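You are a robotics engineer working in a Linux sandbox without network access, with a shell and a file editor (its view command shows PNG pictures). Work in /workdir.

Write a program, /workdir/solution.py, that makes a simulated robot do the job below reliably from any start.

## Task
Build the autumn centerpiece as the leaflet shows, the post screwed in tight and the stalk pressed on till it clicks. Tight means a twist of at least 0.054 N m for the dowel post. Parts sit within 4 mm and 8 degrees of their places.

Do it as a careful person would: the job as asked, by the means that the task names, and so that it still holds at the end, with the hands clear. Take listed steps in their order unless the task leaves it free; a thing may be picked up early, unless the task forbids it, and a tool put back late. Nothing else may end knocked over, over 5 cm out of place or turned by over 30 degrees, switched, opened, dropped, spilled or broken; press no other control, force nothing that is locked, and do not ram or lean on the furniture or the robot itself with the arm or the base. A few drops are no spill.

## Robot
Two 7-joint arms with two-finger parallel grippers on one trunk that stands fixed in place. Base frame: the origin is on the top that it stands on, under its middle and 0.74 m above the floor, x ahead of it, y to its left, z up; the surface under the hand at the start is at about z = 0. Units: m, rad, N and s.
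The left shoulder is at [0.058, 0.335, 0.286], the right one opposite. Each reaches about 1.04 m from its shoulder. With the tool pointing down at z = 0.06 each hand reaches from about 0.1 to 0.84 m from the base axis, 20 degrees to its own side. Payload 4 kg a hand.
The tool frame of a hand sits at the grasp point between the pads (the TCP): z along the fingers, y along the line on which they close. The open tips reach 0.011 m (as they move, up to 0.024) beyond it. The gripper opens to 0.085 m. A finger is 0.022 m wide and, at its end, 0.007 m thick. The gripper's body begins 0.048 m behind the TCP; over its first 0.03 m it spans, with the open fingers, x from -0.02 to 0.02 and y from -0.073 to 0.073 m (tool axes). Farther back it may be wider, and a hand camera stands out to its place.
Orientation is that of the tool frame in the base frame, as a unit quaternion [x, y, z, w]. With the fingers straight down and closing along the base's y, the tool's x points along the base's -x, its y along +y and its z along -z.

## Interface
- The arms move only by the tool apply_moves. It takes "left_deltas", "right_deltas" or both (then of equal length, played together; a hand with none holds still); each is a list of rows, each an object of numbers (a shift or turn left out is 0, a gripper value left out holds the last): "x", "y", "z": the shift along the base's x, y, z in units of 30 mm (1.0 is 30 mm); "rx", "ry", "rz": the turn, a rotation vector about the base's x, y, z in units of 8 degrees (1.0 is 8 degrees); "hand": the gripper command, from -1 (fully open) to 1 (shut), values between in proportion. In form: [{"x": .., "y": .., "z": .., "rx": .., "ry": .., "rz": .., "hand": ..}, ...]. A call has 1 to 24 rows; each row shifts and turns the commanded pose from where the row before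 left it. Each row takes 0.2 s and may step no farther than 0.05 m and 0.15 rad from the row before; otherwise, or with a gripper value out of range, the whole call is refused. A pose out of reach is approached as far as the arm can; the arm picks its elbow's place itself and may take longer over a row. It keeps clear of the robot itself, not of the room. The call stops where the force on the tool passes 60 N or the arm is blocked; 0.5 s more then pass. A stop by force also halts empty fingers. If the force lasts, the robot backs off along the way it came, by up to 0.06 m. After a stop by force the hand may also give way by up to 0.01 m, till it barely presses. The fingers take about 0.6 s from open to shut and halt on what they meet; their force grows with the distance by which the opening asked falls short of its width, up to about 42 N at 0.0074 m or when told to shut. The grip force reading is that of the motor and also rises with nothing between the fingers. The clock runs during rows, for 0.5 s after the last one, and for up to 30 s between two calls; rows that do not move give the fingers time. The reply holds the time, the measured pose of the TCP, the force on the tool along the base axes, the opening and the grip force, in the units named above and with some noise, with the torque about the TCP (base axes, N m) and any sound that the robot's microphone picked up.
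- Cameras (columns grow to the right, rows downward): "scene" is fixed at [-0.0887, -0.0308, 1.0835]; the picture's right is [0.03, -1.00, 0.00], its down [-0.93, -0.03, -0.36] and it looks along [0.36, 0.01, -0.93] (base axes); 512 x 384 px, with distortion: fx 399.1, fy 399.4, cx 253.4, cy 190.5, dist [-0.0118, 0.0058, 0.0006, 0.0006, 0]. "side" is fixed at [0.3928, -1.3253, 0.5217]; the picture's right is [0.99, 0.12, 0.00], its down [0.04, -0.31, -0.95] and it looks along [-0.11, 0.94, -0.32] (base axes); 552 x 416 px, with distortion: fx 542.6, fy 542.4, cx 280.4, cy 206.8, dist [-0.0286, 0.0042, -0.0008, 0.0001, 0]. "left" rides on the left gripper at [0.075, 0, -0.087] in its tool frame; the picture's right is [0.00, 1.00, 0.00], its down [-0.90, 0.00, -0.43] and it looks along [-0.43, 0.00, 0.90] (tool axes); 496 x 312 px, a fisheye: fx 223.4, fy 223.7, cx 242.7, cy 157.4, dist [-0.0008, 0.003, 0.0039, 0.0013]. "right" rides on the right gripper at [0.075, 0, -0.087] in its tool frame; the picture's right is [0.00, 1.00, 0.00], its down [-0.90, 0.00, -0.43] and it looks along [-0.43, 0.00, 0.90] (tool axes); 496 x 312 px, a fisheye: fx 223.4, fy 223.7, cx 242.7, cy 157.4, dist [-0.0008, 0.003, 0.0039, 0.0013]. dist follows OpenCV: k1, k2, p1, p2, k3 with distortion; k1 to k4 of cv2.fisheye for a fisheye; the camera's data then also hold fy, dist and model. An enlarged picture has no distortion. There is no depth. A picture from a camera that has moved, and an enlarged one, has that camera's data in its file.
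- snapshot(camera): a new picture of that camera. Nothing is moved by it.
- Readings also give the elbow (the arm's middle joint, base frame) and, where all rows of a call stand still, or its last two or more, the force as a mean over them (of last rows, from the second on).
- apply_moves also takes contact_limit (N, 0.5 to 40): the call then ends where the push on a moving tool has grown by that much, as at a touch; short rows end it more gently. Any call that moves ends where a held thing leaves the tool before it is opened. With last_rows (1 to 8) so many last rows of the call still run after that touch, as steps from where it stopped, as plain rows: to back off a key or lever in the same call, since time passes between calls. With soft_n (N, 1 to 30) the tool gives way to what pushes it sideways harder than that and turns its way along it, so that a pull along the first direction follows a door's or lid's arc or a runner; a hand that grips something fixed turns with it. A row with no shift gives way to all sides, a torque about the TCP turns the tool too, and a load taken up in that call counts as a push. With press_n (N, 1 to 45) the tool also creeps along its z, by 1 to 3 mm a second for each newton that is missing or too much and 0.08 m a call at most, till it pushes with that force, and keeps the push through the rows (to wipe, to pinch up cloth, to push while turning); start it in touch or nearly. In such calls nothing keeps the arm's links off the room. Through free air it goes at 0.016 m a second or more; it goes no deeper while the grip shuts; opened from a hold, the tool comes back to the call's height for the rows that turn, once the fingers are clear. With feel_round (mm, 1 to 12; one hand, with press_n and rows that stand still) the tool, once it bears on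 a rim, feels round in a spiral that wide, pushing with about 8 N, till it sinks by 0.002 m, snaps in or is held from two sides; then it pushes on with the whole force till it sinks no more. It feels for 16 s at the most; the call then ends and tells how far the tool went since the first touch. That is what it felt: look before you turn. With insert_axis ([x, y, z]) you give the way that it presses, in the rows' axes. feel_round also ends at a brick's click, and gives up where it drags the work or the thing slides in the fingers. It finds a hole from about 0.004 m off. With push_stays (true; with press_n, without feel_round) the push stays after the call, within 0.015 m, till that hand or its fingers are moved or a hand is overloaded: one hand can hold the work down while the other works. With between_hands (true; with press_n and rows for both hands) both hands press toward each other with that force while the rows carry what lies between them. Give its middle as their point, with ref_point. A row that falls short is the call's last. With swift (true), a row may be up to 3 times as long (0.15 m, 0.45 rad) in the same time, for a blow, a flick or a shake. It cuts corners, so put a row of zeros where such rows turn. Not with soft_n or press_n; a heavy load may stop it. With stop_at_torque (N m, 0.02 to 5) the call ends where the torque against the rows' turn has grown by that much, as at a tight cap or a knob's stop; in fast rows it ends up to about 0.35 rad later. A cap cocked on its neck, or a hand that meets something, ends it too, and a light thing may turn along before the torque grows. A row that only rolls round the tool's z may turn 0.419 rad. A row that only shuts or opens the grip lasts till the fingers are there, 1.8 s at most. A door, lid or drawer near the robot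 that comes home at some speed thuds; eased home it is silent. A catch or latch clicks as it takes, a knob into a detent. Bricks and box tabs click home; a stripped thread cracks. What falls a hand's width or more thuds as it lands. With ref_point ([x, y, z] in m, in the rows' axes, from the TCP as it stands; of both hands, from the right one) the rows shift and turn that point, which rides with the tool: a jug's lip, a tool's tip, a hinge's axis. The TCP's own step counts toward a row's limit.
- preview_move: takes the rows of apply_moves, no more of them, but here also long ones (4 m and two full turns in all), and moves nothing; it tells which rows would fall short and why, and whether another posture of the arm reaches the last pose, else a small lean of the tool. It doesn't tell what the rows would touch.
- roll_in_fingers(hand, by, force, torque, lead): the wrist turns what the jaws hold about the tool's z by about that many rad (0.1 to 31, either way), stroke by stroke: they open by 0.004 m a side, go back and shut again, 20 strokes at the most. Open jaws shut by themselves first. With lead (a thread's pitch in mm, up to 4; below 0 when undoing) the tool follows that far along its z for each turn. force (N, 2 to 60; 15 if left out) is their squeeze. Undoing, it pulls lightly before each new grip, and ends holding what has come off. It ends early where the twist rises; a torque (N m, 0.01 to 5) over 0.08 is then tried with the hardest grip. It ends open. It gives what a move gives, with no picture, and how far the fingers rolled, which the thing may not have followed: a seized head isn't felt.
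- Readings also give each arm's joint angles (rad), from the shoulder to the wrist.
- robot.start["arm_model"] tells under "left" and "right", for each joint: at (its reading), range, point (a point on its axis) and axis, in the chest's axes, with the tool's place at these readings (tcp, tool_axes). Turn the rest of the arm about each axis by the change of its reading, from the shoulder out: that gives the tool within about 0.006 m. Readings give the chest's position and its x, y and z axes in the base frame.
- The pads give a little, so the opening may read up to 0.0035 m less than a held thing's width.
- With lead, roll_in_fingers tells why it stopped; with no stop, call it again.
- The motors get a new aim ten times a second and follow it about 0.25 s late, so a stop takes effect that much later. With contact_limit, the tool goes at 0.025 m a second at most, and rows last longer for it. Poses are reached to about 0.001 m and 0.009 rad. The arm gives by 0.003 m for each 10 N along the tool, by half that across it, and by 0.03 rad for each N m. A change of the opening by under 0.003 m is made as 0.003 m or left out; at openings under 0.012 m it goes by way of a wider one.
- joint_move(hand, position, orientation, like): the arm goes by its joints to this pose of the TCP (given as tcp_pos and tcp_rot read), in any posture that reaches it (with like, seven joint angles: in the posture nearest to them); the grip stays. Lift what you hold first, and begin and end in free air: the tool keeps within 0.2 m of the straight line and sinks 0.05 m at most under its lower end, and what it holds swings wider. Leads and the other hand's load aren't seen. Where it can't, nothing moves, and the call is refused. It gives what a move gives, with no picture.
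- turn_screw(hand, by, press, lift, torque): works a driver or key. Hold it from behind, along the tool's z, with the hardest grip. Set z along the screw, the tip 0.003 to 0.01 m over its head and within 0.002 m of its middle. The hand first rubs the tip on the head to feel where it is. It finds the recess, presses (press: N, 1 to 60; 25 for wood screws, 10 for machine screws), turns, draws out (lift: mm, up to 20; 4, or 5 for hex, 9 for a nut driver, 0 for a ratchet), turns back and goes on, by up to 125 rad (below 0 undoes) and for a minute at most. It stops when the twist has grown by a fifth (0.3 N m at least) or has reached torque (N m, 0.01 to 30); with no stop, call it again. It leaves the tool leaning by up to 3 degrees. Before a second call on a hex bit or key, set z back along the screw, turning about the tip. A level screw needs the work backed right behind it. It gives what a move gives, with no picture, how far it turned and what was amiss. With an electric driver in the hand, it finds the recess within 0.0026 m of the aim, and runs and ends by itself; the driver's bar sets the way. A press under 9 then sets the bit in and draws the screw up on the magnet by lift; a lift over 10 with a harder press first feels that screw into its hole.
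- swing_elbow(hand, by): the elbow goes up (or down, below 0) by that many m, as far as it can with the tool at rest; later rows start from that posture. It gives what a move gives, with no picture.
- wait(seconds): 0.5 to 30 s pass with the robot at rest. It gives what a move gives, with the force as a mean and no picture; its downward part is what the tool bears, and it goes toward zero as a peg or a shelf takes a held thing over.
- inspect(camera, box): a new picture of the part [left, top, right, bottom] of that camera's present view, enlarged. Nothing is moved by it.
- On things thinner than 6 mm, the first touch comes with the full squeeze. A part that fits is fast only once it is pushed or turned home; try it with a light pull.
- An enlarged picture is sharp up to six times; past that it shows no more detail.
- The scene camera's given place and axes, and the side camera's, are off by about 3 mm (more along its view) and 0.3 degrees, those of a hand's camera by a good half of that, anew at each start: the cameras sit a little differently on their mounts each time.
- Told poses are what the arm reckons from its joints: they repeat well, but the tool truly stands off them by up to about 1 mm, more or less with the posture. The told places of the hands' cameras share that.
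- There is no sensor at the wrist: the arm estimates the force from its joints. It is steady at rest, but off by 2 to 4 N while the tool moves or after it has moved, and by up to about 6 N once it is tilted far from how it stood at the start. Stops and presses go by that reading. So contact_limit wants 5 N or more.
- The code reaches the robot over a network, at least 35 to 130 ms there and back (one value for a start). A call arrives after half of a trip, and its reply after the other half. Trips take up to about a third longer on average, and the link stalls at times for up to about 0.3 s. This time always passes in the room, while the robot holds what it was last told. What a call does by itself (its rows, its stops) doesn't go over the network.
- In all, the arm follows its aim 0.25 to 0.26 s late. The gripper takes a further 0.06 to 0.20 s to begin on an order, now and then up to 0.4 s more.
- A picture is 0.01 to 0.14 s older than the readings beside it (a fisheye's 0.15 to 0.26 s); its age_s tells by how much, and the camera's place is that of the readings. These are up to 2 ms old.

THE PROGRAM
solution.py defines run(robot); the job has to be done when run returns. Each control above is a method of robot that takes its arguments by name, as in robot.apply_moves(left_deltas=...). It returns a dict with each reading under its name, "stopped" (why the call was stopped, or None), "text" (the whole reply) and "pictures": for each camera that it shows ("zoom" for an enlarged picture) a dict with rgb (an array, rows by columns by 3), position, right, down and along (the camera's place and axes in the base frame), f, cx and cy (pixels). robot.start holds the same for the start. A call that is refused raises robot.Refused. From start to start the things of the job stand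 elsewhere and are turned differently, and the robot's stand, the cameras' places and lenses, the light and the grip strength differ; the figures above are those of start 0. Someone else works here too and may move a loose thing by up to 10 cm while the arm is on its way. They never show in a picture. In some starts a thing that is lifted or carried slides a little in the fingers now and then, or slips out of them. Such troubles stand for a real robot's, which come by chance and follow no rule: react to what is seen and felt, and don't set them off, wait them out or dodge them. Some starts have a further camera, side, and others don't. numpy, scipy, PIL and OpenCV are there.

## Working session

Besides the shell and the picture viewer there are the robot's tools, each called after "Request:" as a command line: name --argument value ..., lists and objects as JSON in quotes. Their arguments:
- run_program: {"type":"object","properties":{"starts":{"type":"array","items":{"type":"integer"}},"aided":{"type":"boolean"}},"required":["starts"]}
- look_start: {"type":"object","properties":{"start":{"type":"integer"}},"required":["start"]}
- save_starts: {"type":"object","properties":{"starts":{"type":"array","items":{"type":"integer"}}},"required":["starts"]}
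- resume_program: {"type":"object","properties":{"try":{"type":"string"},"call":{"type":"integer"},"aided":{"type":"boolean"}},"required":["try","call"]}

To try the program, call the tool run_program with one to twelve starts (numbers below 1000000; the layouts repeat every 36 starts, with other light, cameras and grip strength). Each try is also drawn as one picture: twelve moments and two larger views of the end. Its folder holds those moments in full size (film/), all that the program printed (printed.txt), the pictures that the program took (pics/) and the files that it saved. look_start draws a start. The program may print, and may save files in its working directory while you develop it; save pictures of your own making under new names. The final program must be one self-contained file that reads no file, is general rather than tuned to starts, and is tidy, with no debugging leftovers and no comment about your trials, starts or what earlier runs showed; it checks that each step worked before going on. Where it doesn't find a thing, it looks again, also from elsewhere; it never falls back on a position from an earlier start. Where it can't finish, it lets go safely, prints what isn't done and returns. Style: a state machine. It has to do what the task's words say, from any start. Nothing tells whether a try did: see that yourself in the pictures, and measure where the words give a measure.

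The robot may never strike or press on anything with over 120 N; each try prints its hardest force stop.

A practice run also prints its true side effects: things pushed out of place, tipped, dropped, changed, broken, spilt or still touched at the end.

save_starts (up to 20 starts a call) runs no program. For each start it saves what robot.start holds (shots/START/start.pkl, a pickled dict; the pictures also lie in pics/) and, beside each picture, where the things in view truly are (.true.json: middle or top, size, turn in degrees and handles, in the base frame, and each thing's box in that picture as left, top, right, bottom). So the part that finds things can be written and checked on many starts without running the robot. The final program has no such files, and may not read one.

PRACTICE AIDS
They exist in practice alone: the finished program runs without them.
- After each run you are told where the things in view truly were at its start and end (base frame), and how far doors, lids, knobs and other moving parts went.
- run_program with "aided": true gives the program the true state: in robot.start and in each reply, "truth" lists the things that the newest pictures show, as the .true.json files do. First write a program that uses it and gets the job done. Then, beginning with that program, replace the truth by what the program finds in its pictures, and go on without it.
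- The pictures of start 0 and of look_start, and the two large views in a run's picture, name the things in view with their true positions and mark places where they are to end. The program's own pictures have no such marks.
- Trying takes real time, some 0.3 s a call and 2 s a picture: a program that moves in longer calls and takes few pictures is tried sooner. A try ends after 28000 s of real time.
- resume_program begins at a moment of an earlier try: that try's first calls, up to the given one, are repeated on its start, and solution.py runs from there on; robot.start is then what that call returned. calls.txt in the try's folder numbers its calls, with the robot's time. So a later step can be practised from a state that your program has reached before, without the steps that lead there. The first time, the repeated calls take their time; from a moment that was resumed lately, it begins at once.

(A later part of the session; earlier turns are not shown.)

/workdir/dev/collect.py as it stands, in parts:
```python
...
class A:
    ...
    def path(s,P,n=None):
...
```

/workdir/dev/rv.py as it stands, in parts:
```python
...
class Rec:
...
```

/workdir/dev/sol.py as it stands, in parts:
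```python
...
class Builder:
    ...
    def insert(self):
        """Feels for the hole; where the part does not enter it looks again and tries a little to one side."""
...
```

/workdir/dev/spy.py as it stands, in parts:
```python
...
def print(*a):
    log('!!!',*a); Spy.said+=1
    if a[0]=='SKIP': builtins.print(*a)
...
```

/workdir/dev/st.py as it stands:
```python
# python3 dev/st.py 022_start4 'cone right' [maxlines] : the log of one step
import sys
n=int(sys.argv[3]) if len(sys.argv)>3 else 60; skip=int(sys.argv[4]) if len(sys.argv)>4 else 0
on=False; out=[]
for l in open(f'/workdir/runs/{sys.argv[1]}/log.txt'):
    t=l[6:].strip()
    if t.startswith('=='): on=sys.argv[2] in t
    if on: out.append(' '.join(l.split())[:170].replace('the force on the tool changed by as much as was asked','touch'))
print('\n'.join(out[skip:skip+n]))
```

```bash
cd /workdir; python3 dev/sum.py 031 | cut -c1-300; python3 dev/t24.py | grep 031; grep -h "~~ moved" runs/031_start91/log.txt | cut -c1-150; python3 - <<'E'
import sys; sys.path.insert(0,'/workdir/dev')
from rv import *
for s in (87,88,91,92,93,94):
    R=Rec('031_start%d'%s); last={}
    for n,v in R.pics.items():
        for t in v['truth'] or []:
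            if 'leaf' in t['name']: last[t['name']]=t['tilt']
    print(s,last)
E
```

```text
# 87 634 END 0 real 670
    large leaf | lies face down x2; ~leaf x2; locate: is not where it was x2
    orange | lower: sticks on its way down
    small leaf | lies face down x2; ~leaf x2; locate: is not where it was x2
# 88 690 END 0 real 691
    large leaf | lies face down x2; ~leaf x3; locate: is not where it was x2; carry: STOP: the held thing left the tool
    small leaf | lies face down x2; ~leaf x2; locate: is not where it was x2
# 91 634 END 0 real 644
    large leaf | lies face down x2; ~leaf x2; locate: is not where it was x2; ~pumpkin
    small leaf | lies face down x2; ~leaf x2; locate: is not where it was x2
# 92 639 END 0 real 661
    large leaf | lies face down x2; ~leaf x2; locate: is not where it was x2
    small leaf | lies face down x2; ~leaf x2; locate: is not where it was x2
# 93 689 END 0 real 703
    large leaf | lies face down x2; ~leaf x3; locate: is not where it was; carry: STOP: the held thing left the tool; drag: lay where it could not be gripped
    small leaf | lies face down x2; ~leaf x2; locate: is not where it was x2
# 94 772 END 0 real 757
    large leaf | lies face down x10; ~leaf x9; locate: is not where it was; grasp: the fingers missed the large leaf x8
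    small leaf | lies face down x2; ~leaf x2; locate: is not where it was x2
031_start87 ins:large 0 che:large -1 fit [-1.1] | ins:small 0 che:small 0 fit [-0.2]
031_start88 ins:large -1 che:large -1 fit [-0.1] | ins:small -1 che:small -5 fit [-4.0]
031_start91 ins:large 0 che:large 0 fit [-0.0] | ins:small 0 che:small 0 fit [0.4]
031_start92 ins:large -1 che:large -1 fit [-0.0] | ins:small 0 che:small 0 fit [0.4]
031_start93 ins:large 0 che:large -1 fit [-0.5] | ins:small 0 che:small 1 fit [1.4]
031_start94 ins:large 1 che:large 2 fit [1.1] | ins:small 1 che:small 1 fit [0.0]
  258     ~~ moved large wooden leaf [381.0  60.0  74.0] -> [401.0  93.0   8.0] tilt 112 172 yaw 60.0 58.0
  313     ~~ moved large wooden leaf [380.0  61.0  63.0] -> [395.0  85.0   7.0] tilt 67 7 yaw 59.0 57.0
  334     ~~ moved cream wooden pumpkin [444.0 146.0  23.0] -> [393.0 169.0  23.0] tilt 0 0 yaw -168.0 -168.0
  510     ~~ moved small wooden leaf [379.0  60.0  98.0] -> [392.0  36.0   3.0] tilt 112 180 yaw -61.0 -60.0
  573     ~~ moved small wooden leaf [ 140.0 -180.0   68.0] -> [ 172.0 -199.0    3.0] tilt 68 0 yaw -1.0 -47.0
87 {'large wooden leaf': 0, 'small wooden leaf': 0}
88 {'large wooden leaf': 0, 'small wooden leaf': 0}
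91 {'large wooden leaf': 0, 'small wooden leaf': 0}
92 {'large wooden leaf': 0, 'small wooden leaf': 0}
93 {'large wooden leaf': 0, 'small wooden leaf': 0}
94 {'large wooden leaf': 180, 'small wooden leaf': 0}
```

```bash
cd /workdir && ls && wc -l src/*.py && cat /tmp/cfg.py; ls runs | tail -20
```

```text
dev
m.png
m0.png
m1.png
pics
runs
shots
solution.py
src
start0
tt.py
tt.txt
    97 src/a_geo.py
   164 src/b_kit.py
    59 src/c0_colours.py
   328 src/c_vision.py
   236 src/d1_room.py
   318 src/d2_find.py
   280 src/e_arm.py
   250 src/f_plan.py
   645 src/g_job.py
  2377 total
Drop.chance=0.0; Spy.cap=2000
028_start78
028_start79
028_start80
028_start81
029_start82
029_start83
029_start84
029_start85
030_start86
030_start87
030_start88
030_start89
030_start90
030_start91
031_start87
031_start88
031_start91
031_start92
031_start93
031_start94
```

```bash
cd /workdir && python3 dev/st.py 031_start94 'large leaf' 120 | grep -v "preview\|vein" | head -80
```

```text
219 == large leaf at post #72 real 232
228 !!! the large leaf lies face down
228 locate large leaf pics [23, 24] 0.13(0.10)+0.82 err [-0.1 -0.8 -1.2] tilt 0/0
228 plan left stopover tilt 44 price 1.2 w 48 cost 5.1+1.1 open 64 drop 0 #82
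254 load d[-0.0 -0.0 0.4] 0.3deg large leaf pics [27] 1.20(1.20)+0.98 err [-0.4 -0.6 -0.3] tilt 1/1
267 load d[-0.3 -0.0 0.4] 0.3deg large leaf pics [28] 0.99(0.99)+0.00 err [-1.3 0.2 -1.1] tilt 112/112
267 set_down #99
270 apply_moves #101 stopped in row 8 (left hand): touch F [-1.2 1.2 -2.7] z 49.8
270 leave #101
273 == large leaf at post #103 real 278
281 ~~ moved large wooden leaf [182.0 -40.0 65.0] -> [216.0 -39.0 3.0] tilt 112 180 yaw 180.0 180.0
284 FAILED large leaf pics [30, 29] 1.32(1.21)+1.00 err [-1.4 -0.6 -0.2] tilt 0/180
284 !!! locate: the large leaf is not where it was
284 recover #111
288 == large leaf at post #113 real 292
294 !!! the large leaf lies face down
294 locate large leaf pics [32, 33] 1.42(1.40)+1.00 err [-1.4 -0.3 -0.9] tilt 0/180
294 plan left stopover tilt 38 price 11.8 w 48 cost 15.1+4.4 open 64 drop 12 #121
316 FAILED large leaf pics [32, 33, 35] 1.29(1.12)+1.00 err [-1.7 -0.5 -0.5] tilt 0/180
316 !!! grasp: the fingers missed the large leaf
316 recover #131
318 == large leaf at post #133 real 315
323 ~~ moved large wooden leaf [216.0 -39.0 3.0] -> [209.0 -43.0 3.0] tilt 180 180 yaw 180.0 177.0
326 !!! the large leaf lies face down
326 locate large leaf pics [36, 37] 0.07(0.03)+0.84 err [-1.6 0.7 -0.9] tilt 1/180
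326 plan left stopover tilt 38 price 11.8 w 48 cost 15.1+4.4 open 64 drop 12 #142
338 FAILED large leaf pics [36, 37, 39] 1.31(1.21)+1.00 err [-1.7 0.6 -0.5] tilt 0/180
338 !!! grasp: the fingers missed the large leaf
338 recover #148
340 == large leaf at post #150 real 336
344 ~~ moved large wooden leaf [209.0 -43.0 3.0] -> [203.0 -52.0 3.0] tilt 180 180 yaw 177.0 174.0
347 !!! the large leaf lies face down
347 locate large leaf pics [40, 41] 0.12(0.06)+0.81 err [-1.5 0.7 -0.8] tilt 1/180
347 plan left stopover tilt 38 price 11.8 w 48 cost 15.3+4.4 open 64 drop 12 #158
358 apply_moves #163 stopped in row 1 (left hand): the held thing left the tool F [-0.6 -0.4 -1.2] z 30.6
359 FAILED large leaf pics [40, 41, 43] 1.28(1.11)+1.00 err [-1.6 0.7 -0.8] tilt 0/180
359 !!! grasp: the fingers missed the large leaf
359 recover #164
362 == large leaf at post #166 real 355
365 ~~ moved large wooden leaf [203.0 -52.0 3.0] -> [196.0 -59.0 3.0] tilt 180 180 yaw 174.0 171.0
368 !!! the large leaf lies face down
368 locate large leaf pics [44, 45] 0.11(0.06)+0.81 err [-1.5 0.0 -0.7] tilt 1/180
368 plan left stopover tilt 38 price 11.8 w 48 cost 14.9+4.4 open 64 drop 12 #174
380 FAILED large leaf pics [44, 45, 47] 1.24(1.17)+1.00 err [-1.7 0.1 -1.1] tilt 0/180
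380 !!! grasp: the fingers missed the large leaf
380 recover #180
383 == large leaf at post #182 real 378
386 ~~ moved large wooden leaf [196.0 -59.0 3.0] -> [188.0 -67.0 3.0] tilt 180 180 yaw 171.0 168.0
389 !!! the large leaf lies face down
389 locate large leaf pics [48, 49] 1.39(1.39)+1.00 err [-1.7 0.6 -0.9] tilt 0/180
389 plan left stopover tilt 38 price 11.8 w 48 cost 14.9+4.4 open 64 drop 12 #190
399 apply_moves #195 stopped in row 1 (left hand): the held thing left the tool F [-2.3 0.5 0.2] z 30.6
401 FAILED large leaf pics [48, 49, 51] 1.33(1.24)+1.00 err [-1.7 0.5 -0.8] tilt 0/180
401 !!! grasp: the fingers missed the large leaf
401 recover #196
403 == large leaf at post #198 real 397
407 ~~ moved large wooden leaf [188.0 -67.0 3.0] -> [182.0 -70.0 3.0] tilt 180 180 yaw 168.0 166.0
409 !!! the large leaf lies face down
409 locate large leaf pics [52, 53] 1.25(1.21)+1.00 err [-2.1 0.2 -0.8] tilt 0/180
409 plan left stopover tilt 38 price 11.8 w 48 cost 14.9+4.4 open 64 drop 12 #206
421 FAILED large leaf pics [52, 53, 55] 1.36(1.25)+1.00 err [-2.3 0.2 -0.9] tilt 0/180
421 !!! grasp: the fingers missed the large leaf
421 recover #212
424 == large leaf at post #214 real 415
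427 ~~ moved large wooden leaf [182.0 -70.0 3.0] -> [175.0 -71.0 3.0] tilt 180 180 yaw 166.0 164.0
430 !!! the large leaf lies face down
430 locate large leaf pics [56, 57] 1.31(1.31)+1.00 err [-1.2 0.5 -0.7] tilt 0/180
430 plan left stopover tilt 38 price 11.8 w 48 cost 14.9+4.4 open 64 drop 12 #222
446 FAILED large leaf pics [56, 57, 59] 1.29(1.24)+1.00 err [-1.2 0.4 -0.7] tilt 0/180
446 !!! grasp: the fingers missed the large leaf
446 recover #228
448 == large leaf at post #230 real 437
452 ~~ moved large wooden leaf [175.0 -71.0 3.0] -> [168.0 -75.0 3.0] tilt 180 180 yaw 164.0 162.0
454 !!! the large leaf lies face down
454 locate large leaf pics [60, 61] 0.12(0.05)+0.80 err [-1.4 -0.2 -0.8] tilt 1/180
454 plan left stopover tilt 38 price 11.8 w 48 cost 15.1+4.4 open 64 drop 12 #238
466 FAILED large leaf pics [60, 61, 63] 1.30(1.25)+1.00 err [-1.6 -0.0 -0.8] tilt 0/180
466 !!! grasp: the fingers missed the large leaf
466 recover #244
468 == large leaf at post #246 real 455
```

```bash
cd /workdir && cat src/g_job.py | sed -n 1,330p
```

```text
# ---------------------------------------------------------------- the job

@dataclass
class Step:
    kind: Kind
    hole: str
    foot: float     # the height of its foot when it sits
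    guide: Kind     # what it goes into or onto

    @property
    def name(self):
        return f'{self.kind.name} at {self.hole}'

    @property
    def mouth(self):
        """The height of its foot when it begins to enter."""
        return {PLANK: 0.031, POST: 0.159, HOLDER: 0.053}[self.guide]

    def seat(self, room):
        return room.plank @ Pose([HOLES[self.hole][0] * MM, HOLES[self.hole][1] * MM, self.foot])


STEPS = [Step(kind, hole, foot * MM, guide) for kind, hole, foot, guide in (
    (POST, 'post', 21, PLANK), (LARGE_LEAF, 'post', 31, POST), (ORANGE, 'post', 36, POST),
    (SMALL_LEAF, 'post', 78, POST), (LILAC, 'post', 83, POST), (CREAM, 'post', 118, POST), (STALK, 'post', 146, POST),
    (CONE, 'cone left', 14, PLANK), (CONE, 'cone right', 14, PLANK),
    (HOLDER, 'holder left', 21, PLANK), (HOLDER, 'holder right', 21, PLANK),
    (YELLOW, 'dahlia middle', 15, PLANK), (RED, 'dahlia left', 15, PLANK), (PINK, 'dahlia right', 15, PLANK),
    (CANDLE, 'holder left', 35, HOLDER), (CANDLE, 'holder right', 35, HOLDER))]
TRIES = 14                       # troubles that one step may run into
CAUGHT, ENTERED = 0.001, 0.005   # how deep a part is in its hole's chamfer, and in the hole
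NUDGES = [(0.0, 0.0)] * 2 + [radius * heading(np.array(angle * DEG))[:2] for radius, angles in
                             ((1.5 * MM, (0, 180, 60, 240, 120, 300)), (3 * MM, (0, 180, 90, 270))) for angle in angles]


class PlankMoved(Trouble):
    """What a part is to enter wasn't seen at its place."""


class PartMoved(Trouble):
    """A part wasn't seen between the open fingers."""


class Builder:
    """The state machine. Each state is a method that does its part and returns the next state."""

    def __init__(self, robot):
        self.robot, self.room = robot, Room()
        self.left, self.right = Arm(robot, 'left'), Arm(robot, 'right')
        self.left.other, self.right.other = self.right, self.left
        self.arm = self.right
        self.todo, self.random = list(STEPS), np.random.default_rng(0)
        self.trouble, self.troubles = None, 0      # the last one, and how many there were in this step
        self.part = None             # the loose part that is next
        self.steady = False          # whether a second close look found it unmoved
        self.last_seen = None        # the point from which it went missing
        self.views = []              # close pictures of it, later of where it is to go
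        self.rim_offset = 0.0        # how much higher than it is the hand's camera sees that place
        self.pick = self.place = None
        self.snags = []              # the poses of grips that did not get hold of it
        self.stopover = None         # where it is to be set down first, if anywhere
        self.regrip_at = 0           # the count of troubles at which the present grip is given up
        self.doubted = []            # steps whose parts may have been disturbed since

    def run(self):
        state = self.calibrate
        while state is not None and self.troubles <= 2 * TRIES:
            try:
                state = state()
            except (Trouble, ValueError, self.robot.Refused) as trouble:
                print(f'{state.__name__}: {trouble}')
                self.trouble, self.troubles = trouble, self.troubles + 1
                state = self.recover if self.troubles < 2 * TRIES else self.abandon
        for step in self.todo:
            print(f'not done: {step.name}')

    @property
    def step(self):
        return self.todo[0]

    @property
    def seat(self):
        return self.stopover or self.step.seat(self.room)

    # ------------------------------------------------------------ states that find things

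    def calibrate(self):
        for arm in (self.left, self.right):
            arm.calibrate()
        return self.survey

    def survey(self):
        """Finds the trays, the plank, the leaflet and the parts from high above."""
        room, shots = self.room, {self.left: [], self.right: []}
        for arm, y in ((self.right, -0.33), (self.left, 0.03), (self.left, 0.24), (self.right, -0.12)):
            shots[arm] += self.look_down(arm, y)
        for arm, beyond, covered in ((self.left, 0.09, 0.34), (self.right, -0.17, 0.38)):
            y = find_tray(arm.side, shots[self.left] + shots[self.right]).pose.p[1] + beyond
            if abs(y) > covered:
                shots[arm] += self.look_down(arm, y)
        pictures = shots[self.left] + shots[self.right]
        for arm in shots:
            arm.cast = colour_cast(find_tray(arm.side, pictures).pose, shots[arm])
            for picture in shots[arm]:
                picture.recast(arm.cast)
        trays, plank = {arm.side: find_tray(arm.side, pictures) for arm in shots}, find_plank(pictures)
        if plank.score < SEEN or min(found.score for found in trays.values()) < SEEN - 0.15:
            raise Trouble('the plank or a tray was not found')
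        room.trays, room.plank = {side: found.pose for side, found in trays.items()}, plank.pose
        room.leaflet = find_leaflet(room, pictures)
        take_stock(self.missing(), pictures, room)
        self.park(self.left)
        return self.choose

    def resurvey(self):
        """Finds the plank anew when a hole or the post wasn't where it should be."""
        room, arm = self.room, self.arm
        pictures = [picture for by in (-0.12, 0.04) for picture in self.look_down(arm, room.plank.p[1] + by * arm.sign)]
        found = find_plank(pictures)
        if found.score > SEEN:
            reversed_ = found.pose.axes[:, 0] @ room.plank.axes[:, 0] < 0
            room.move_plank(found.pose @ Pose([0, 0, 0], spin(np.pi * reversed_ * UP)))
        return self.carry

    def choose(self):
        """Picks the part for the next step; of two alike, the one on the side of its hole."""
        if not self.todo:
            return self.finish
        self.stopover = None
        candidates = [part for part in self.room.loose if part.kind is self.step.kind]
        if not candidates:
            return self.search
        if self.part not in candidates:
            sides = [step.seat(self.room).p[1] for step in self.todo if step.kind is self.step.kind]
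            self.part = max(candidates, key=lambda part: (sides[0] - np.mean(sides)) * part.middle[1])
        return self.locate

    def search(self):
        """Looks for a missing part from one place after another."""
        start = self.seat.p if self.last_seen is None else self.last_seen
        points = [np.array([x, y, 0.02]) for x in (0.1, 0.3, 0.5) for y in np.arange(-0.65, 0.5, 0.22)]
        for point in sorted([np.r_[start[:2], 0.02]] + points, key=lambda point: np.linalg.norm((point - start)[:2])):
            viewpoint = self.viewpoint(point, 0.36, np.roll([0, 15, 30], -self.troubles) * DEG)
            if viewpoint is not None:
                self.arm.travel(viewpoint, self.room, OPEN)
                self.keep_track(self.arm.look(point, 0.25))
                if any(part.kind is self.step.kind for part in self.room.loose):
                    return self.choose
        self.room.mirages.clear()
        raise Trouble(f'the {self.step.kind.name} is nowhere to be seen')

    def locate(self):
        """Takes the part's exact pose from two close looks."""
        room, part, kind = self.room, self.part, self.part.kind
        point, former = part.pose.out(kind.bulk), replace(part)
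        self.views = self.look_twice(part)
        fits = self.seen_near(part, [best_fit(kind, [part.pose], self.views, room)])
        if fits:
            best = max(fits, key=likelihood)
            if best.pose.axis[2] < 0.995:
                best = max(best, best_fit(kind, lookalikes(kind, best.pose), self.views, room), key=likelihood)
            sunk = room.floor(best.pose.p) - best.pose.p[2]
            part.pose = best.pose.raised(sunk if kind.flat and 0 < sunk < 0.003 else 0.0)
            self.steady = isinstance(self.trouble, PartMoved) and overlap(part, former, 0.002)
        else:
            room.loose.remove(part)
            room.mirages.append(part)
            self.last_seen = point
        take_stock(self.missing(), self.views, room)
        self.keep_track(self.arm.look(point, 0.2))
        if part not in room.loose:
            raise Trouble(f'the {kind.name} is not where it was')
        if kind.flat and not any(shows_vein(part, view) for view in self.views):
            print(f'the {kind.name} lies face down')
            return self.plan_overturn if self.troubles < TRIES - 4 else self.plan
        return self.plan

    def plan(self):
        """Chooses an arm and a grip that bring the part to its seat, or else to where a better grip is to be had."""
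        room, part, seat = self.room, self.part, self.seat
        arms = (self.arm.other, self.arm) if self.troubles % 4 == 3 else (self.arm, self.arm.other)
        good = grips_of(part.kind)
        for arm in arms:
            if self.adopt(arm, plans(arm, room, part, seat, pick_options(arm, room, part, good)), 12):
                return self.grasp
        picks = {arm: list(pick_options(arm, room, part, grips_of(part.kind, awkward=True))) for arm in arms}
        for limit in (18 + 3 * self.troubles, np.inf):
            for arm in arms:
                direct = [ways for ways in picks[arm] if ways[0].grip.width == part.kind.width]
                if self.adopt(arm, plans(arm, room, part, seat, direct), limit):
                    return self.grasp
            for arm in arms:
                places = stopovers(arm, room, part)
                for stopover in self.random.permutation(places) if self.troubles > 1 else places:
                    ways = [way for way in plans(arm, room, part, stopover, picks[arm][:12]) if way.cost < 2 * limit]
                    rested = Part(part.kind, stopover)
                    onward = (plans(hand, room, rested, seat, pick_options(hand, room, rested, good)) for hand in arms)
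                    if ways and (limit == np.inf or any(more and more[0].cost < 12 for more in onward)):
                        if self.adopt(arm, ways, np.inf):
                            self.stopover = stopover
                            return self.grasp
        return self.drag

    def plan_overturn(self):
        """Chooses an arm and a grip that stand a leaf on its tip, leaning so that it falls onto its other face."""
        room, part = self.room, self.part
        for arm in (self.arm, self.arm.other):
            picks = list(pick_options(arm, room, part, grips_of(part.kind, awkward=True)))
            for stopover in leaning_poses(part.kind, free_places(arm, room, part, 3), 112 * DEG):
                if self.adopt(arm, plans(arm, room, part, stopover, picks), 18 + 3 * self.troubles):
                    self.stopover = stopover
                    return self.grasp
        return self.drag

    # ------------------------------------------------------------ states that move parts

    def drag(self):
        """Gets a part on which no grip can be had out of its tight spot."""
        room, part = self.room, self.part
        self.snags.clear()
        strokes = [(start.cost + 2 * self.troubles * self.random.random(), arm, start, way)
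                   for arm in (self.left, self.right) for start, way in drags(arm, room, part)]
        for _, arm, start, way in sorted(strokes, key=lambda stroke: stroke[0])[:8]:
            self.use(arm)
            arm.set_fingers(start.opening)
            if arm.reaches(room, start.pose):
                arm.travel(arm.clear_of(room, start.pose), room)
                arm.go(start.pose, contact_limit=TOUCH)
                arm.set_fingers(max(start.opening - 0.02, 0))
                arm.slide(start.pose.shifted(DRAG * way + 0.001 * UP), contact_limit=PUSH)
                arm.set_fingers(start.opening)
                self.doubt_neighbours(part)
                part.pose = part.pose.shifted(arm.pose.p - start.pose.p)
                break
        raise Trouble(f'the {part.kind.name} lay where it could not be gripped')

    def grasp(self):
        arm, part, kind, pick, point = self.arm, self.part, self.part.kind, self.pick.pose, self.pick.grip.point
        away = unit(UP - pick.axes[:, 1] * pick.axes[2, 1])
        height = max(prism[-1] for prism in part_prisms(part)) - pick.out(hand_balls(OPEN)[:, :3])[:, 2].min()
        arm.travel(pick.shifted(max(height + 0.015, 0.03) * away), self.room, self.pick.opening)
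        view, blockers = arm.look(part.middle, kind.size + 0.012), self.room.blockers(kind, part.pose.out(kind.bulk))
        if self.room.in_view(part, view) > 0.4 and not self.steady:
            now = fit_part(kind, part.pose, freedom((3, 3, 0.7)), [view], blockers=blockers)
            if now.score < SEEN - 0.1 or np.linalg.norm(now.pose.p - part.pose.p) > 0.004:
                raise PartMoved(f'the {kind.name} has moved')
            motions = 0.25 * resting_freedom(kind, part.pose)
            pose = fit_part(kind, part.pose, motions, self.views + [view], blockers=blockers).pose
            pick, part.pose = pick.shifted(pose.out(point) - part.pose.out(point)), pose
        self.snags.append(pick)
        arm.go(pick.shifted(0.014 * away), contact_limit=TOUCH)
        arm.go(pick.shifted(pick.p + 0.014 * away - arm.pose.p), contact_limit=TOUCH)
        tips = pick.out(hand_balls(self.pick.grip.width, tips_only=True)[:, :3])
        spare = (tips[:, 2] - self.room.floor(tips)).min() - 0.0005
        if 0.001 < spare < 0.004:           # a low part is taken as deep as the floor allows
            arm.slide(arm.aim.raised(-spare), contact_limit=TOUCH)
        arm.set_fingers(0)
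        if not self.holds_it():
            arm.set_fingers(self.pick.opening)
            raise Trouble(f'the fingers missed the {kind.name}')
        self.snags.clear()
        inside = arm.pose.inverse() @ part.pose
        arm.load = Part(kind, inside.shifted([0, -inside.out(point)[1], 0]))
        self.room.loose.remove(part)
        self.regrip_at = self.troubles + 3
        self.doubt_neighbours(part)
        if kind in (POST, STALK) and self.at_seat(part) and self.stopover is None:
            return self.lower if kind is POST else self.press
        arm.go(arm.aim.raised(0.035), 0.01)
        self.see_load(anew=True)
        return self.carry

    def carry(self):
        """Brings the part over its place and, on the way, takes two looks at what it is to enter."""
        arm, room = self.arm, self.room
        self.choose_place()
        if self.stopover is not None:
            arm.travel(arm.clear_of(room, self.place.pose.raised(0.02)), room)
            self.see_load(anew=True)
            return self.set_down
        self.views = []
        for side in (1, -1):
            for peek in peeks(arm, room, self.entry().raised(0.02), self.mouth(), side)[:9:2]:
                if arm.reaches(room, peek):
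                    arm.travel(peek, room)
                    self.views.append(arm.look(self.mouth(), 0.07))
                    break
        self.see_guide(4)
        self.see_load(anew=True)
        self.choose_place()
        arm.travel(arm.clear_of(room, self.entry().raised(0.014), 0.003), room)
        arm.go(self.entry().raised(0.014), contact_limit=TOUCH)
        return self.insert

    def insert(self):
        """Feels for the hole; where the part does not enter it looks again and tries a little to one side."""
        arm, step = self.arm, self.step
        arm.clicks = 0
        self.views.append(self.see_load())
        self.see_guide(1.5)
        for along, across in NUDGES:
            entry = self.entry()
            if np.linalg.norm(rotvec(entry.axes @ self.place.pose.axes.T)) > 6 * DEG:
                raise Trouble(f'the {step.kind.name} has turned in the fingers')
            sideways = unit(entry.axes[:, 1] * [1, 1, 0])
            entry = arm.dock(entry.shifted(across * sideways + along * np.cross(UP, sideways)), 0.01, arm.load.pose.p)
            for force in (TOUCH, PUSH, FIRM) if step.kind.peg else (PUSH,):     # harder only once a peg has caught
                self.push(entry.raised(-0.009), 0.0015, force)
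                if not CAUGHT < self.depth() < ENTERED:
                    break
            if self.depth() >= ENTERED:
                return self.press if step.kind is STALK else self.lower
            standing = step.guide is not POST and self.depth() < CAUGHT
            if not standing:
                arm.go(arm.aim.raised(0.008))
            self.views.append(self.see_load(standing))
            self.see_guide(1.5)
            if standing:
                arm.go(arm.aim.raised(0.008))
        raise Trouble(f'the {step.kind.name} does not go in')

    def lower(self):
        """Guides the part down till it sits. On the post it may slide the last bit by itself."""
        arm, step, drop = self.arm, self.step, self.place.drop
        for gap, pace in ((0.004, 0.005), (-0.004 if step.kind.enters and not drop else 0.0, 0.002)):
            down = step.foot + drop + gap - arm.held().pose.p[2]
            if down < -0.001 and self.push(arm.aim.raised(down), pace, PUSH):
                break
```

```bash
cd /workdir && cat src/g_job.py | sed -n 331,650p
```

```text
        if arm.held().pose.p[2] > step.foot + (0.025 if step.guide is POST else drop + 0.0055):
            self.see_load(standing=step.guide is not POST)
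            raise Trouble(f'the {step.kind.name} sticks on its way down')
        if step.kind is not POST:
            return self.release
        return self.screw if arm.pose.axis[2] < -np.cos(3 * DEG) else self.leave

    def screw(self):
        """Turns the post in till the twist holds twice in a row."""
        arm, stops = self.arm, 0
        for _ in range(8):
            by, force, torque = (2, 25, 0.08) if stops else (20, 15, 0.07)
            reply = arm.call('roll_in_fingers', hand=arm.side, by=by, force=force, torque=torque, lead=1.0)
            stops = stops + 1 if 'twist' in (reply['stopped'] or '') else 0
            if stops == 2:
                return self.release
        raise Trouble('the post does not get tight')

    def press(self):
        """Presses the stalk on till it clicks."""
        arm = self.arm
        for force in (22, 30, 38):
            if not arm.clicks:
                self.push(arm.aim.raised(self.step.foot - 0.012 - arm.held().pose.p[2]), 0.002, force)
        if not arm.clicks:
            raise Trouble('the stalk does not click')
        return self.release

    def release(self):
        """The post and the stalk were checked by their twist and click; the others get a look."""
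        self.let_go(Part(self.step.kind, self.seat))
        return self.done if self.step.kind in (POST, STALK) else self.check

    def check(self):
        """Looks whether the part sits where it should; in doubt, twice more and for any pose that fits better."""
        room, kind = self.room, self.step.kind
        part = self.part = Part(kind, self.seat)
        room.loose.append(part)
        found = self.see_seated(part, [self.arm.look(part.middle, kind.size + 0.015)], 1)
        if found.support < SEEN or not sits(found, part):
            self.views = self.look_twice(part)
            found = self.see_seated(part, self.views, 1)
            rivals = self.seen_near(part, [self.see_seated(part, self.views, 4)])
            found = max([found] + [rival for rival in rivals if rival.support > found.support + 0.1], key=likelihood)
        if not sits(found, part):
            raise Trouble(f'the {kind.name} does not sit')
        room.loose.remove(part)
        return self.done

    def done(self):
        self.room.built.append(Part(self.step.kind, self.seat))
        self.todo.pop(0)
        self.trouble, self.troubles, self.last_seen = None, 0, None
        return self.review if self.doubted else self.choose

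    def review(self):
        """Takes up a finished step again, to check it."""
        self.todo.insert(0, self.doubted.pop())
        seated = Part(self.step.kind, self.seat)
        self.room.built = [part for part in self.room.built if not overlap(part, seated, 0.001)]
        return self.check

    def set_down(self):
        """Stands or lays the part on its stopover."""
        self.choose_place()
        self.push(self.place.pose.raised(-0.006 if self.place.drop == 0 else 0.0), 0.004, TOUCH)
        return self.leave

    def leave(self):
        """Lets go of the part where it rests, to take it anew."""
        self.part = self.arm.held()
        self.let_go(self.part)
        self.room.loose.append(self.part)
        self.troubles += 1
        return self.choose if self.troubles <= TRIES else self.finish

    def recover(self):
        """Gets the hand clear after a trouble, and takes up the step again or gives up."""
        arm, room = self.arm, self.room
        arm.call('wait', seconds=1.0)
        lost = arm.load is not None and not self.holds_it()
        if lost:
            self.last_seen, arm.load = arm.held().middle, None
        arm.slide(arm.clear_of(room, arm.pose), 0.015)
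        if room.plank is None:
            return self.survey if self.troubles <= TRIES else None
        for hand in (arm, arm.other):
            if hand.tangled():
                hand.unwind(room.parking(hand).raised(0.09))
        if self.troubles > TRIES:
            self.stopover = arm.load and self.resting_place()
            return self.finish if arm.load is None else self.carry
        if lost and self.stopover is None and np.linalg.norm((self.last_seen - self.seat.p)[:2]) < 0.01:
            if self.step.kind not in (POST, STALK):
                return self.check
            room.loose.append(Part(self.step.kind, self.seat.raised(0.003)))
        if arm.load is None:
            return self.choose
        if self.troubles >= self.regrip_at and self.stopover is None:
            self.stopover = self.resting_place()
        return self.resurvey if isinstance(self.trouble, PlankMoved) else self.carry

    def finish(self):
        for arm in (self.arm, self.arm.other):
            self.park(arm)

    def abandon(self):
        """The last resort: lowers what the hand holds till it rests, lets go and draws back."""
        arm = self.arm
        if arm.load is not None:
            arm.slide(arm.aim.raised(-arm.held().middle[2]), 0.005, contact_limit=TOUCH)
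            arm.set_fingers(min(arm.width + 0.012, OPEN))
            arm.slide(arm.aim.raised(0.1))

    # ------------------------------------------------------------ what the states share

    def missing(self):
        """The kinds still to be built that are neither known to lie somewhere nor in the hand."""
        kinds = [step.kind for step in self.todo]
        for part in self.room.loose + [self.arm.load] * (self.arm.load is not None):
            if part.kind in kinds:
                kinds.remove(part.kind)
        return kinds

    def doubt_neighbours(self, part):
        """What is built right beside a part may be pulled along with it."""
        tops = {step.hole: step for step in STEPS
                if step not in self.todo and step.hole not in ('post', self.step.hole)}
        for step in tops.values():
            reach = step.kind.size + part.kind.size + 0.02
            if step not in self.doubted and overlap(part, Part(step.kind, step.seat(self.room)), reach):
                self.doubted.append(step)

    def keep_track(self, picture):
        """Forgets loose parts that are gone from where the picture shows their places, and looks for missing ones."""
        room = self.room
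        for part in list(room.loose):
            if room.in_view(part, picture) > 0.9 and fill_of(part, [picture]) < 0.15:
                if fit_resting(part.kind, part.pose, freedom((2, 2, 2)), [picture], room).support < 0.8:
                    room.loose.remove(part)
        take_stock(self.missing(), [picture], room)

    def seen_near(self, part, fits):
        """Of these fits and new ones, those near a part that both close pictures bear out, by colour or by edges."""
        kind, kept = part.kind, []
        for found in fits + sightings(kind, self.views, self.room, 2, stereo=True):
            seen = Part(kind, found.pose)
            fill = min(fill_of(seen, [view]) for view in self.views)
            borne_out = found.weakest + 0.6 * fill > SEEN - 0.05 and (fill > 0.3 or found.weakest > 0.85)
            if borne_out and found.score > SEEN and overlap(seen, part, 0.04):
                kept.append(found)
        return kept

    def look_down(self, arm, y):
        axes = tool_axes(arm.sign * 90 * DEG, -9 * DEG)
        x = 0.31 - 0.03 * (self.troubles % 3)
        arm.travel(Pose([x, y, 0.47] - axes @ arm.mount.p, axes), self.room)
        return arm.look_wide()

    def look_twice(self, part):
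        """Two close pictures of a part from a stride apart."""
        point, views = part.pose.out(part.kind.bulk), []
        leans = np.array([30, 15, 42, 0]) * DEG
        viewpoint = (self.viewpoint(point, 0.18 + part.kind.size, leans, STRIDE, part)
                     or self.viewpoint(point, 0.28 + part.kind.size, leans, STRIDE, part))
        if viewpoint is None:
            raise Trouble(f'there is no place from which to look at the {part.kind.name}')
        for side in (1, -1):
            self.arm.travel(viewpoint.shifted(side * STRIDE * viewpoint.axes[:, 1]), self.room, OPEN)
            views.append(self.arm.look(point, part.kind.size + 0.018))
        return views

    def park(self, arm):
        if np.linalg.norm(arm.pose.p - self.room.parking(arm).p) > 0.01:
            arm.travel(self.room.parking(arm), self.room)

    def use(self, arm):
        if arm is not self.arm:
            self.park(self.arm)
            self.arm = arm

    def viewpoint(self, point, distance, leans, stride=0.0, subject=None):
        """A pose from which to look at a point, for the arm on that side if it can."""
        on_left = point[1] > np.mean([tray.p[1] for tray in self.room.trays.values()])
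        for arm in (self.left, self.right) if on_left else (self.right, self.left):
            for pose in viewpoints(arm, self.room, point, distance, leans, stride, subject):
                self.use(arm)
                first, second = (pose.shifted(side * stride * pose.axes[:, 1]) for side in (1, -1))
                if arm.reaches(self.room, first, second):
                    return pose
        return None

    def adopt(self, arm, ways, limit):
        """Takes the best plan within a cost that the arm can follow; after troubles it varies its choice."""
        ways = [way for way in ways
                if way.cost < limit and all(way.pick.pose.gap_to(snag) > 0.006 for snag in self.snags)]
        ways.sort(key=lambda way: way.cost + max(self.troubles - 1, 0) * self.random.random())
        for way in ways[:3] + ways[3::4][:8]:
            self.use(arm)
            if arm.reaches(self.room, way.pick.pose) and arm.reaches(self.room, way.pick.pose, way.place.pose):
                self.pick, self.place = way.pick, way.place
                return True
        return False

    def places_for(self, seat):
        """The ways to hold the hand at a seat, for the way that the part now lies in it."""
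        grip = replace(self.pick.grip, pose=self.arm.load.pose.inverse())
        return place_options(self.arm, self.room, self.arm.load.kind, grip, seat, gap=-0.0015)

    def choose_place(self):
        arm, former = self.arm, self.place.pose
        options = self.places_for(self.seat)
        options.sort(key=lambda option: option.cost + 3 * np.linalg.norm(rotvec(option.pose.axes @ former.axes.T)))
        for option in options[:3] + options[3::5][:6]:
            if arm.reaches(self.room, option.pose):
                self.place = option
                return
        self.stopover = self.resting_place()
        raise Trouble(f'the {arm.load.kind.name} cannot be brought to its place in this grip')

    def resting_place(self):
        """Where to set the held part down; failing all else, just as it hangs in fingers that point down."""
        arm, room = self.arm, self.room
        hanging = [arm.clear_of(room, Pose(place, tool_axes(yaw)), 0.002) @ arm.load.pose
                   for place in free_places(arm, room, None, 3) for yaw in np.arange(4) * np.pi / 2]
        for poses in (stopovers(arm, room, arm.held(), anyhow=True), hanging):
            poses = [pose for pose in poses if self.places_for(pose)]
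            if poses:
                return poses[0] if self.stopover is None else poses[self.random.integers(len(poses))]
        raise Trouble(f'there is no place to set the {arm.load.kind.name} down')

    def mouth(self):
        return np.r_[self.seat.p[:2], self.step.mouth]

    def depth(self):
        """How far the held part has entered."""
        return self.step.mouth - self.arm.held().pose.p[2]

    def entry(self):
        """The tool's pose at which the held part stands upright with its foot at the mouth."""
        load = self.arm.load.pose
        axes = leaning(self.place.pose.axes @ load.axis).T @ self.place.pose.axes
        return Pose(self.mouth() - axes @ load.p, axes)

    def at_seat(self, part):
        off = self.seat.into(part.pose.p)
        return np.hypot(*off[:2]) < 0.004 and off[2] < 0.009 and part.pose.axis[2] > np.cos(8 * DEG)

    def holds_it(self):
        return abs(self.arm.width - self.pick.grip.width) < 0.0065

    def push(self, target, step, force):
        """Moves the held part toward a target. Returns whether it met that force on the way."""
        reply = self.arm.slide(target, step, contact_limit=force)
        if not self.holds_it() or 'left the tool' in (reply['stopped'] or ''):
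            raise Trouble(f'the {self.arm.load.kind.name} has slipped')
        return bool(reply['stopped'])

    def see_load(self, standing=False, anew=False):
        """Looks how the part lies in the fingers; it may be known to stand on its hole's rim. Returns the picture."""
        arm, kind = self.arm, self.arm.load.kind
        view = arm.look(arm.held().middle, kind.size + 0.02)
        guess = view.tool @ arm.load.pose
        if standing:
            guess = guess.raised(self.step.mouth + self.rim_offset - guess.p[2])
            best = fit_held(kind, guess, view, self.room, 0.8, 0.3, 4)
        else:
            best = find_held(kind, guess, view, self.room, anew and not kind.flat)
        if best.support > 0.5:
            arm.load.pose = view.tool.inverse() @ best.pose
        elif not standing and self.stopover is None:
            raise Trouble(f'the {kind.name} is not seen in the fingers')
        return view

    def see_guide(self, doubt):
        """Finds what the part is to enter in the close pictures, and moves the plank's pose along with it."""
        room, kind, mouth = self.room, self.step.guide, self.mouth()
        guides = [part for part in room.built + room.boards() if part.kind is kind]
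        guide = min(guides, key=lambda part: np.linalg.norm(part.middle - mouth))
        motions = freedom((doubt, doubt, 0.8), (0, 0, 0.25 * doubt * kind.flat))
        views = self.views[:2] + self.views[2:][-1:]
        found = fit_part(kind, guide.pose, motions, views, mouth, self.blockers(guide), 1.5)
        hidden = found.pose is guide.pose
        if found.support < 0.5 and not hidden:
            raise PlankMoved(f'the {kind.name} is not where it was')
        self.rim_offset = found.pose.p[2] - guide.pose.p[2]
        room.move_plank(found.pose @ guide.pose.inverse() @ room.plank)

    def blockers(self, subject):
        return [part for part in self.room.built + [Part(PLANK, self.room.plank)] if part.kind is not subject.kind]

    def see_seated(self, part, views, doubt):
        motions = doubt * freedom((1.2, 1.2, 2), (1.5, 1.5, 2 * part.kind.flat))
        return fit_part(part.kind, part.pose, motions, views, blockers=self.blockers(part))

    def let_go(self, part):
        """Opens and lifts the fingers straight off the part."""
        arm = self.arm
        arm.set_fingers(max(self.place.opening, min(arm.width + 0.008, OPEN)))
        arm.load = None
        lowest = arm.pose.out(hand_balls(OPEN)[:, :3])[:, 2].min()
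        top = max([prism[-1] for prism in part_prisms(part)] + [self.step.mouth * (self.stopover is None)])
        arm.go(arm.aim.raised(max(top + 0.015 - lowest, 0.03)), 0.015)


def sits(found, part):
    """Whether a fit shows a part on its seat, upright and, if it is a leaf, lengthwise."""
    off = found.pose.out(part.kind.bulk) - part.pose.out(part.kind.bulk)
    lengthwise = not part.kind.flat or abs(found.pose.axes[:, 0] @ part.pose.axes[:, 0]) > np.cos(6 * DEG)
    return (found.score > SEEN and np.linalg.norm(off[:2]) < 0.005 and abs(off[2]) < 0.004
            and found.pose.axis[2] > np.cos(7 * DEG) and lengthwise)


def run(robot):
    Builder(robot).run()
```

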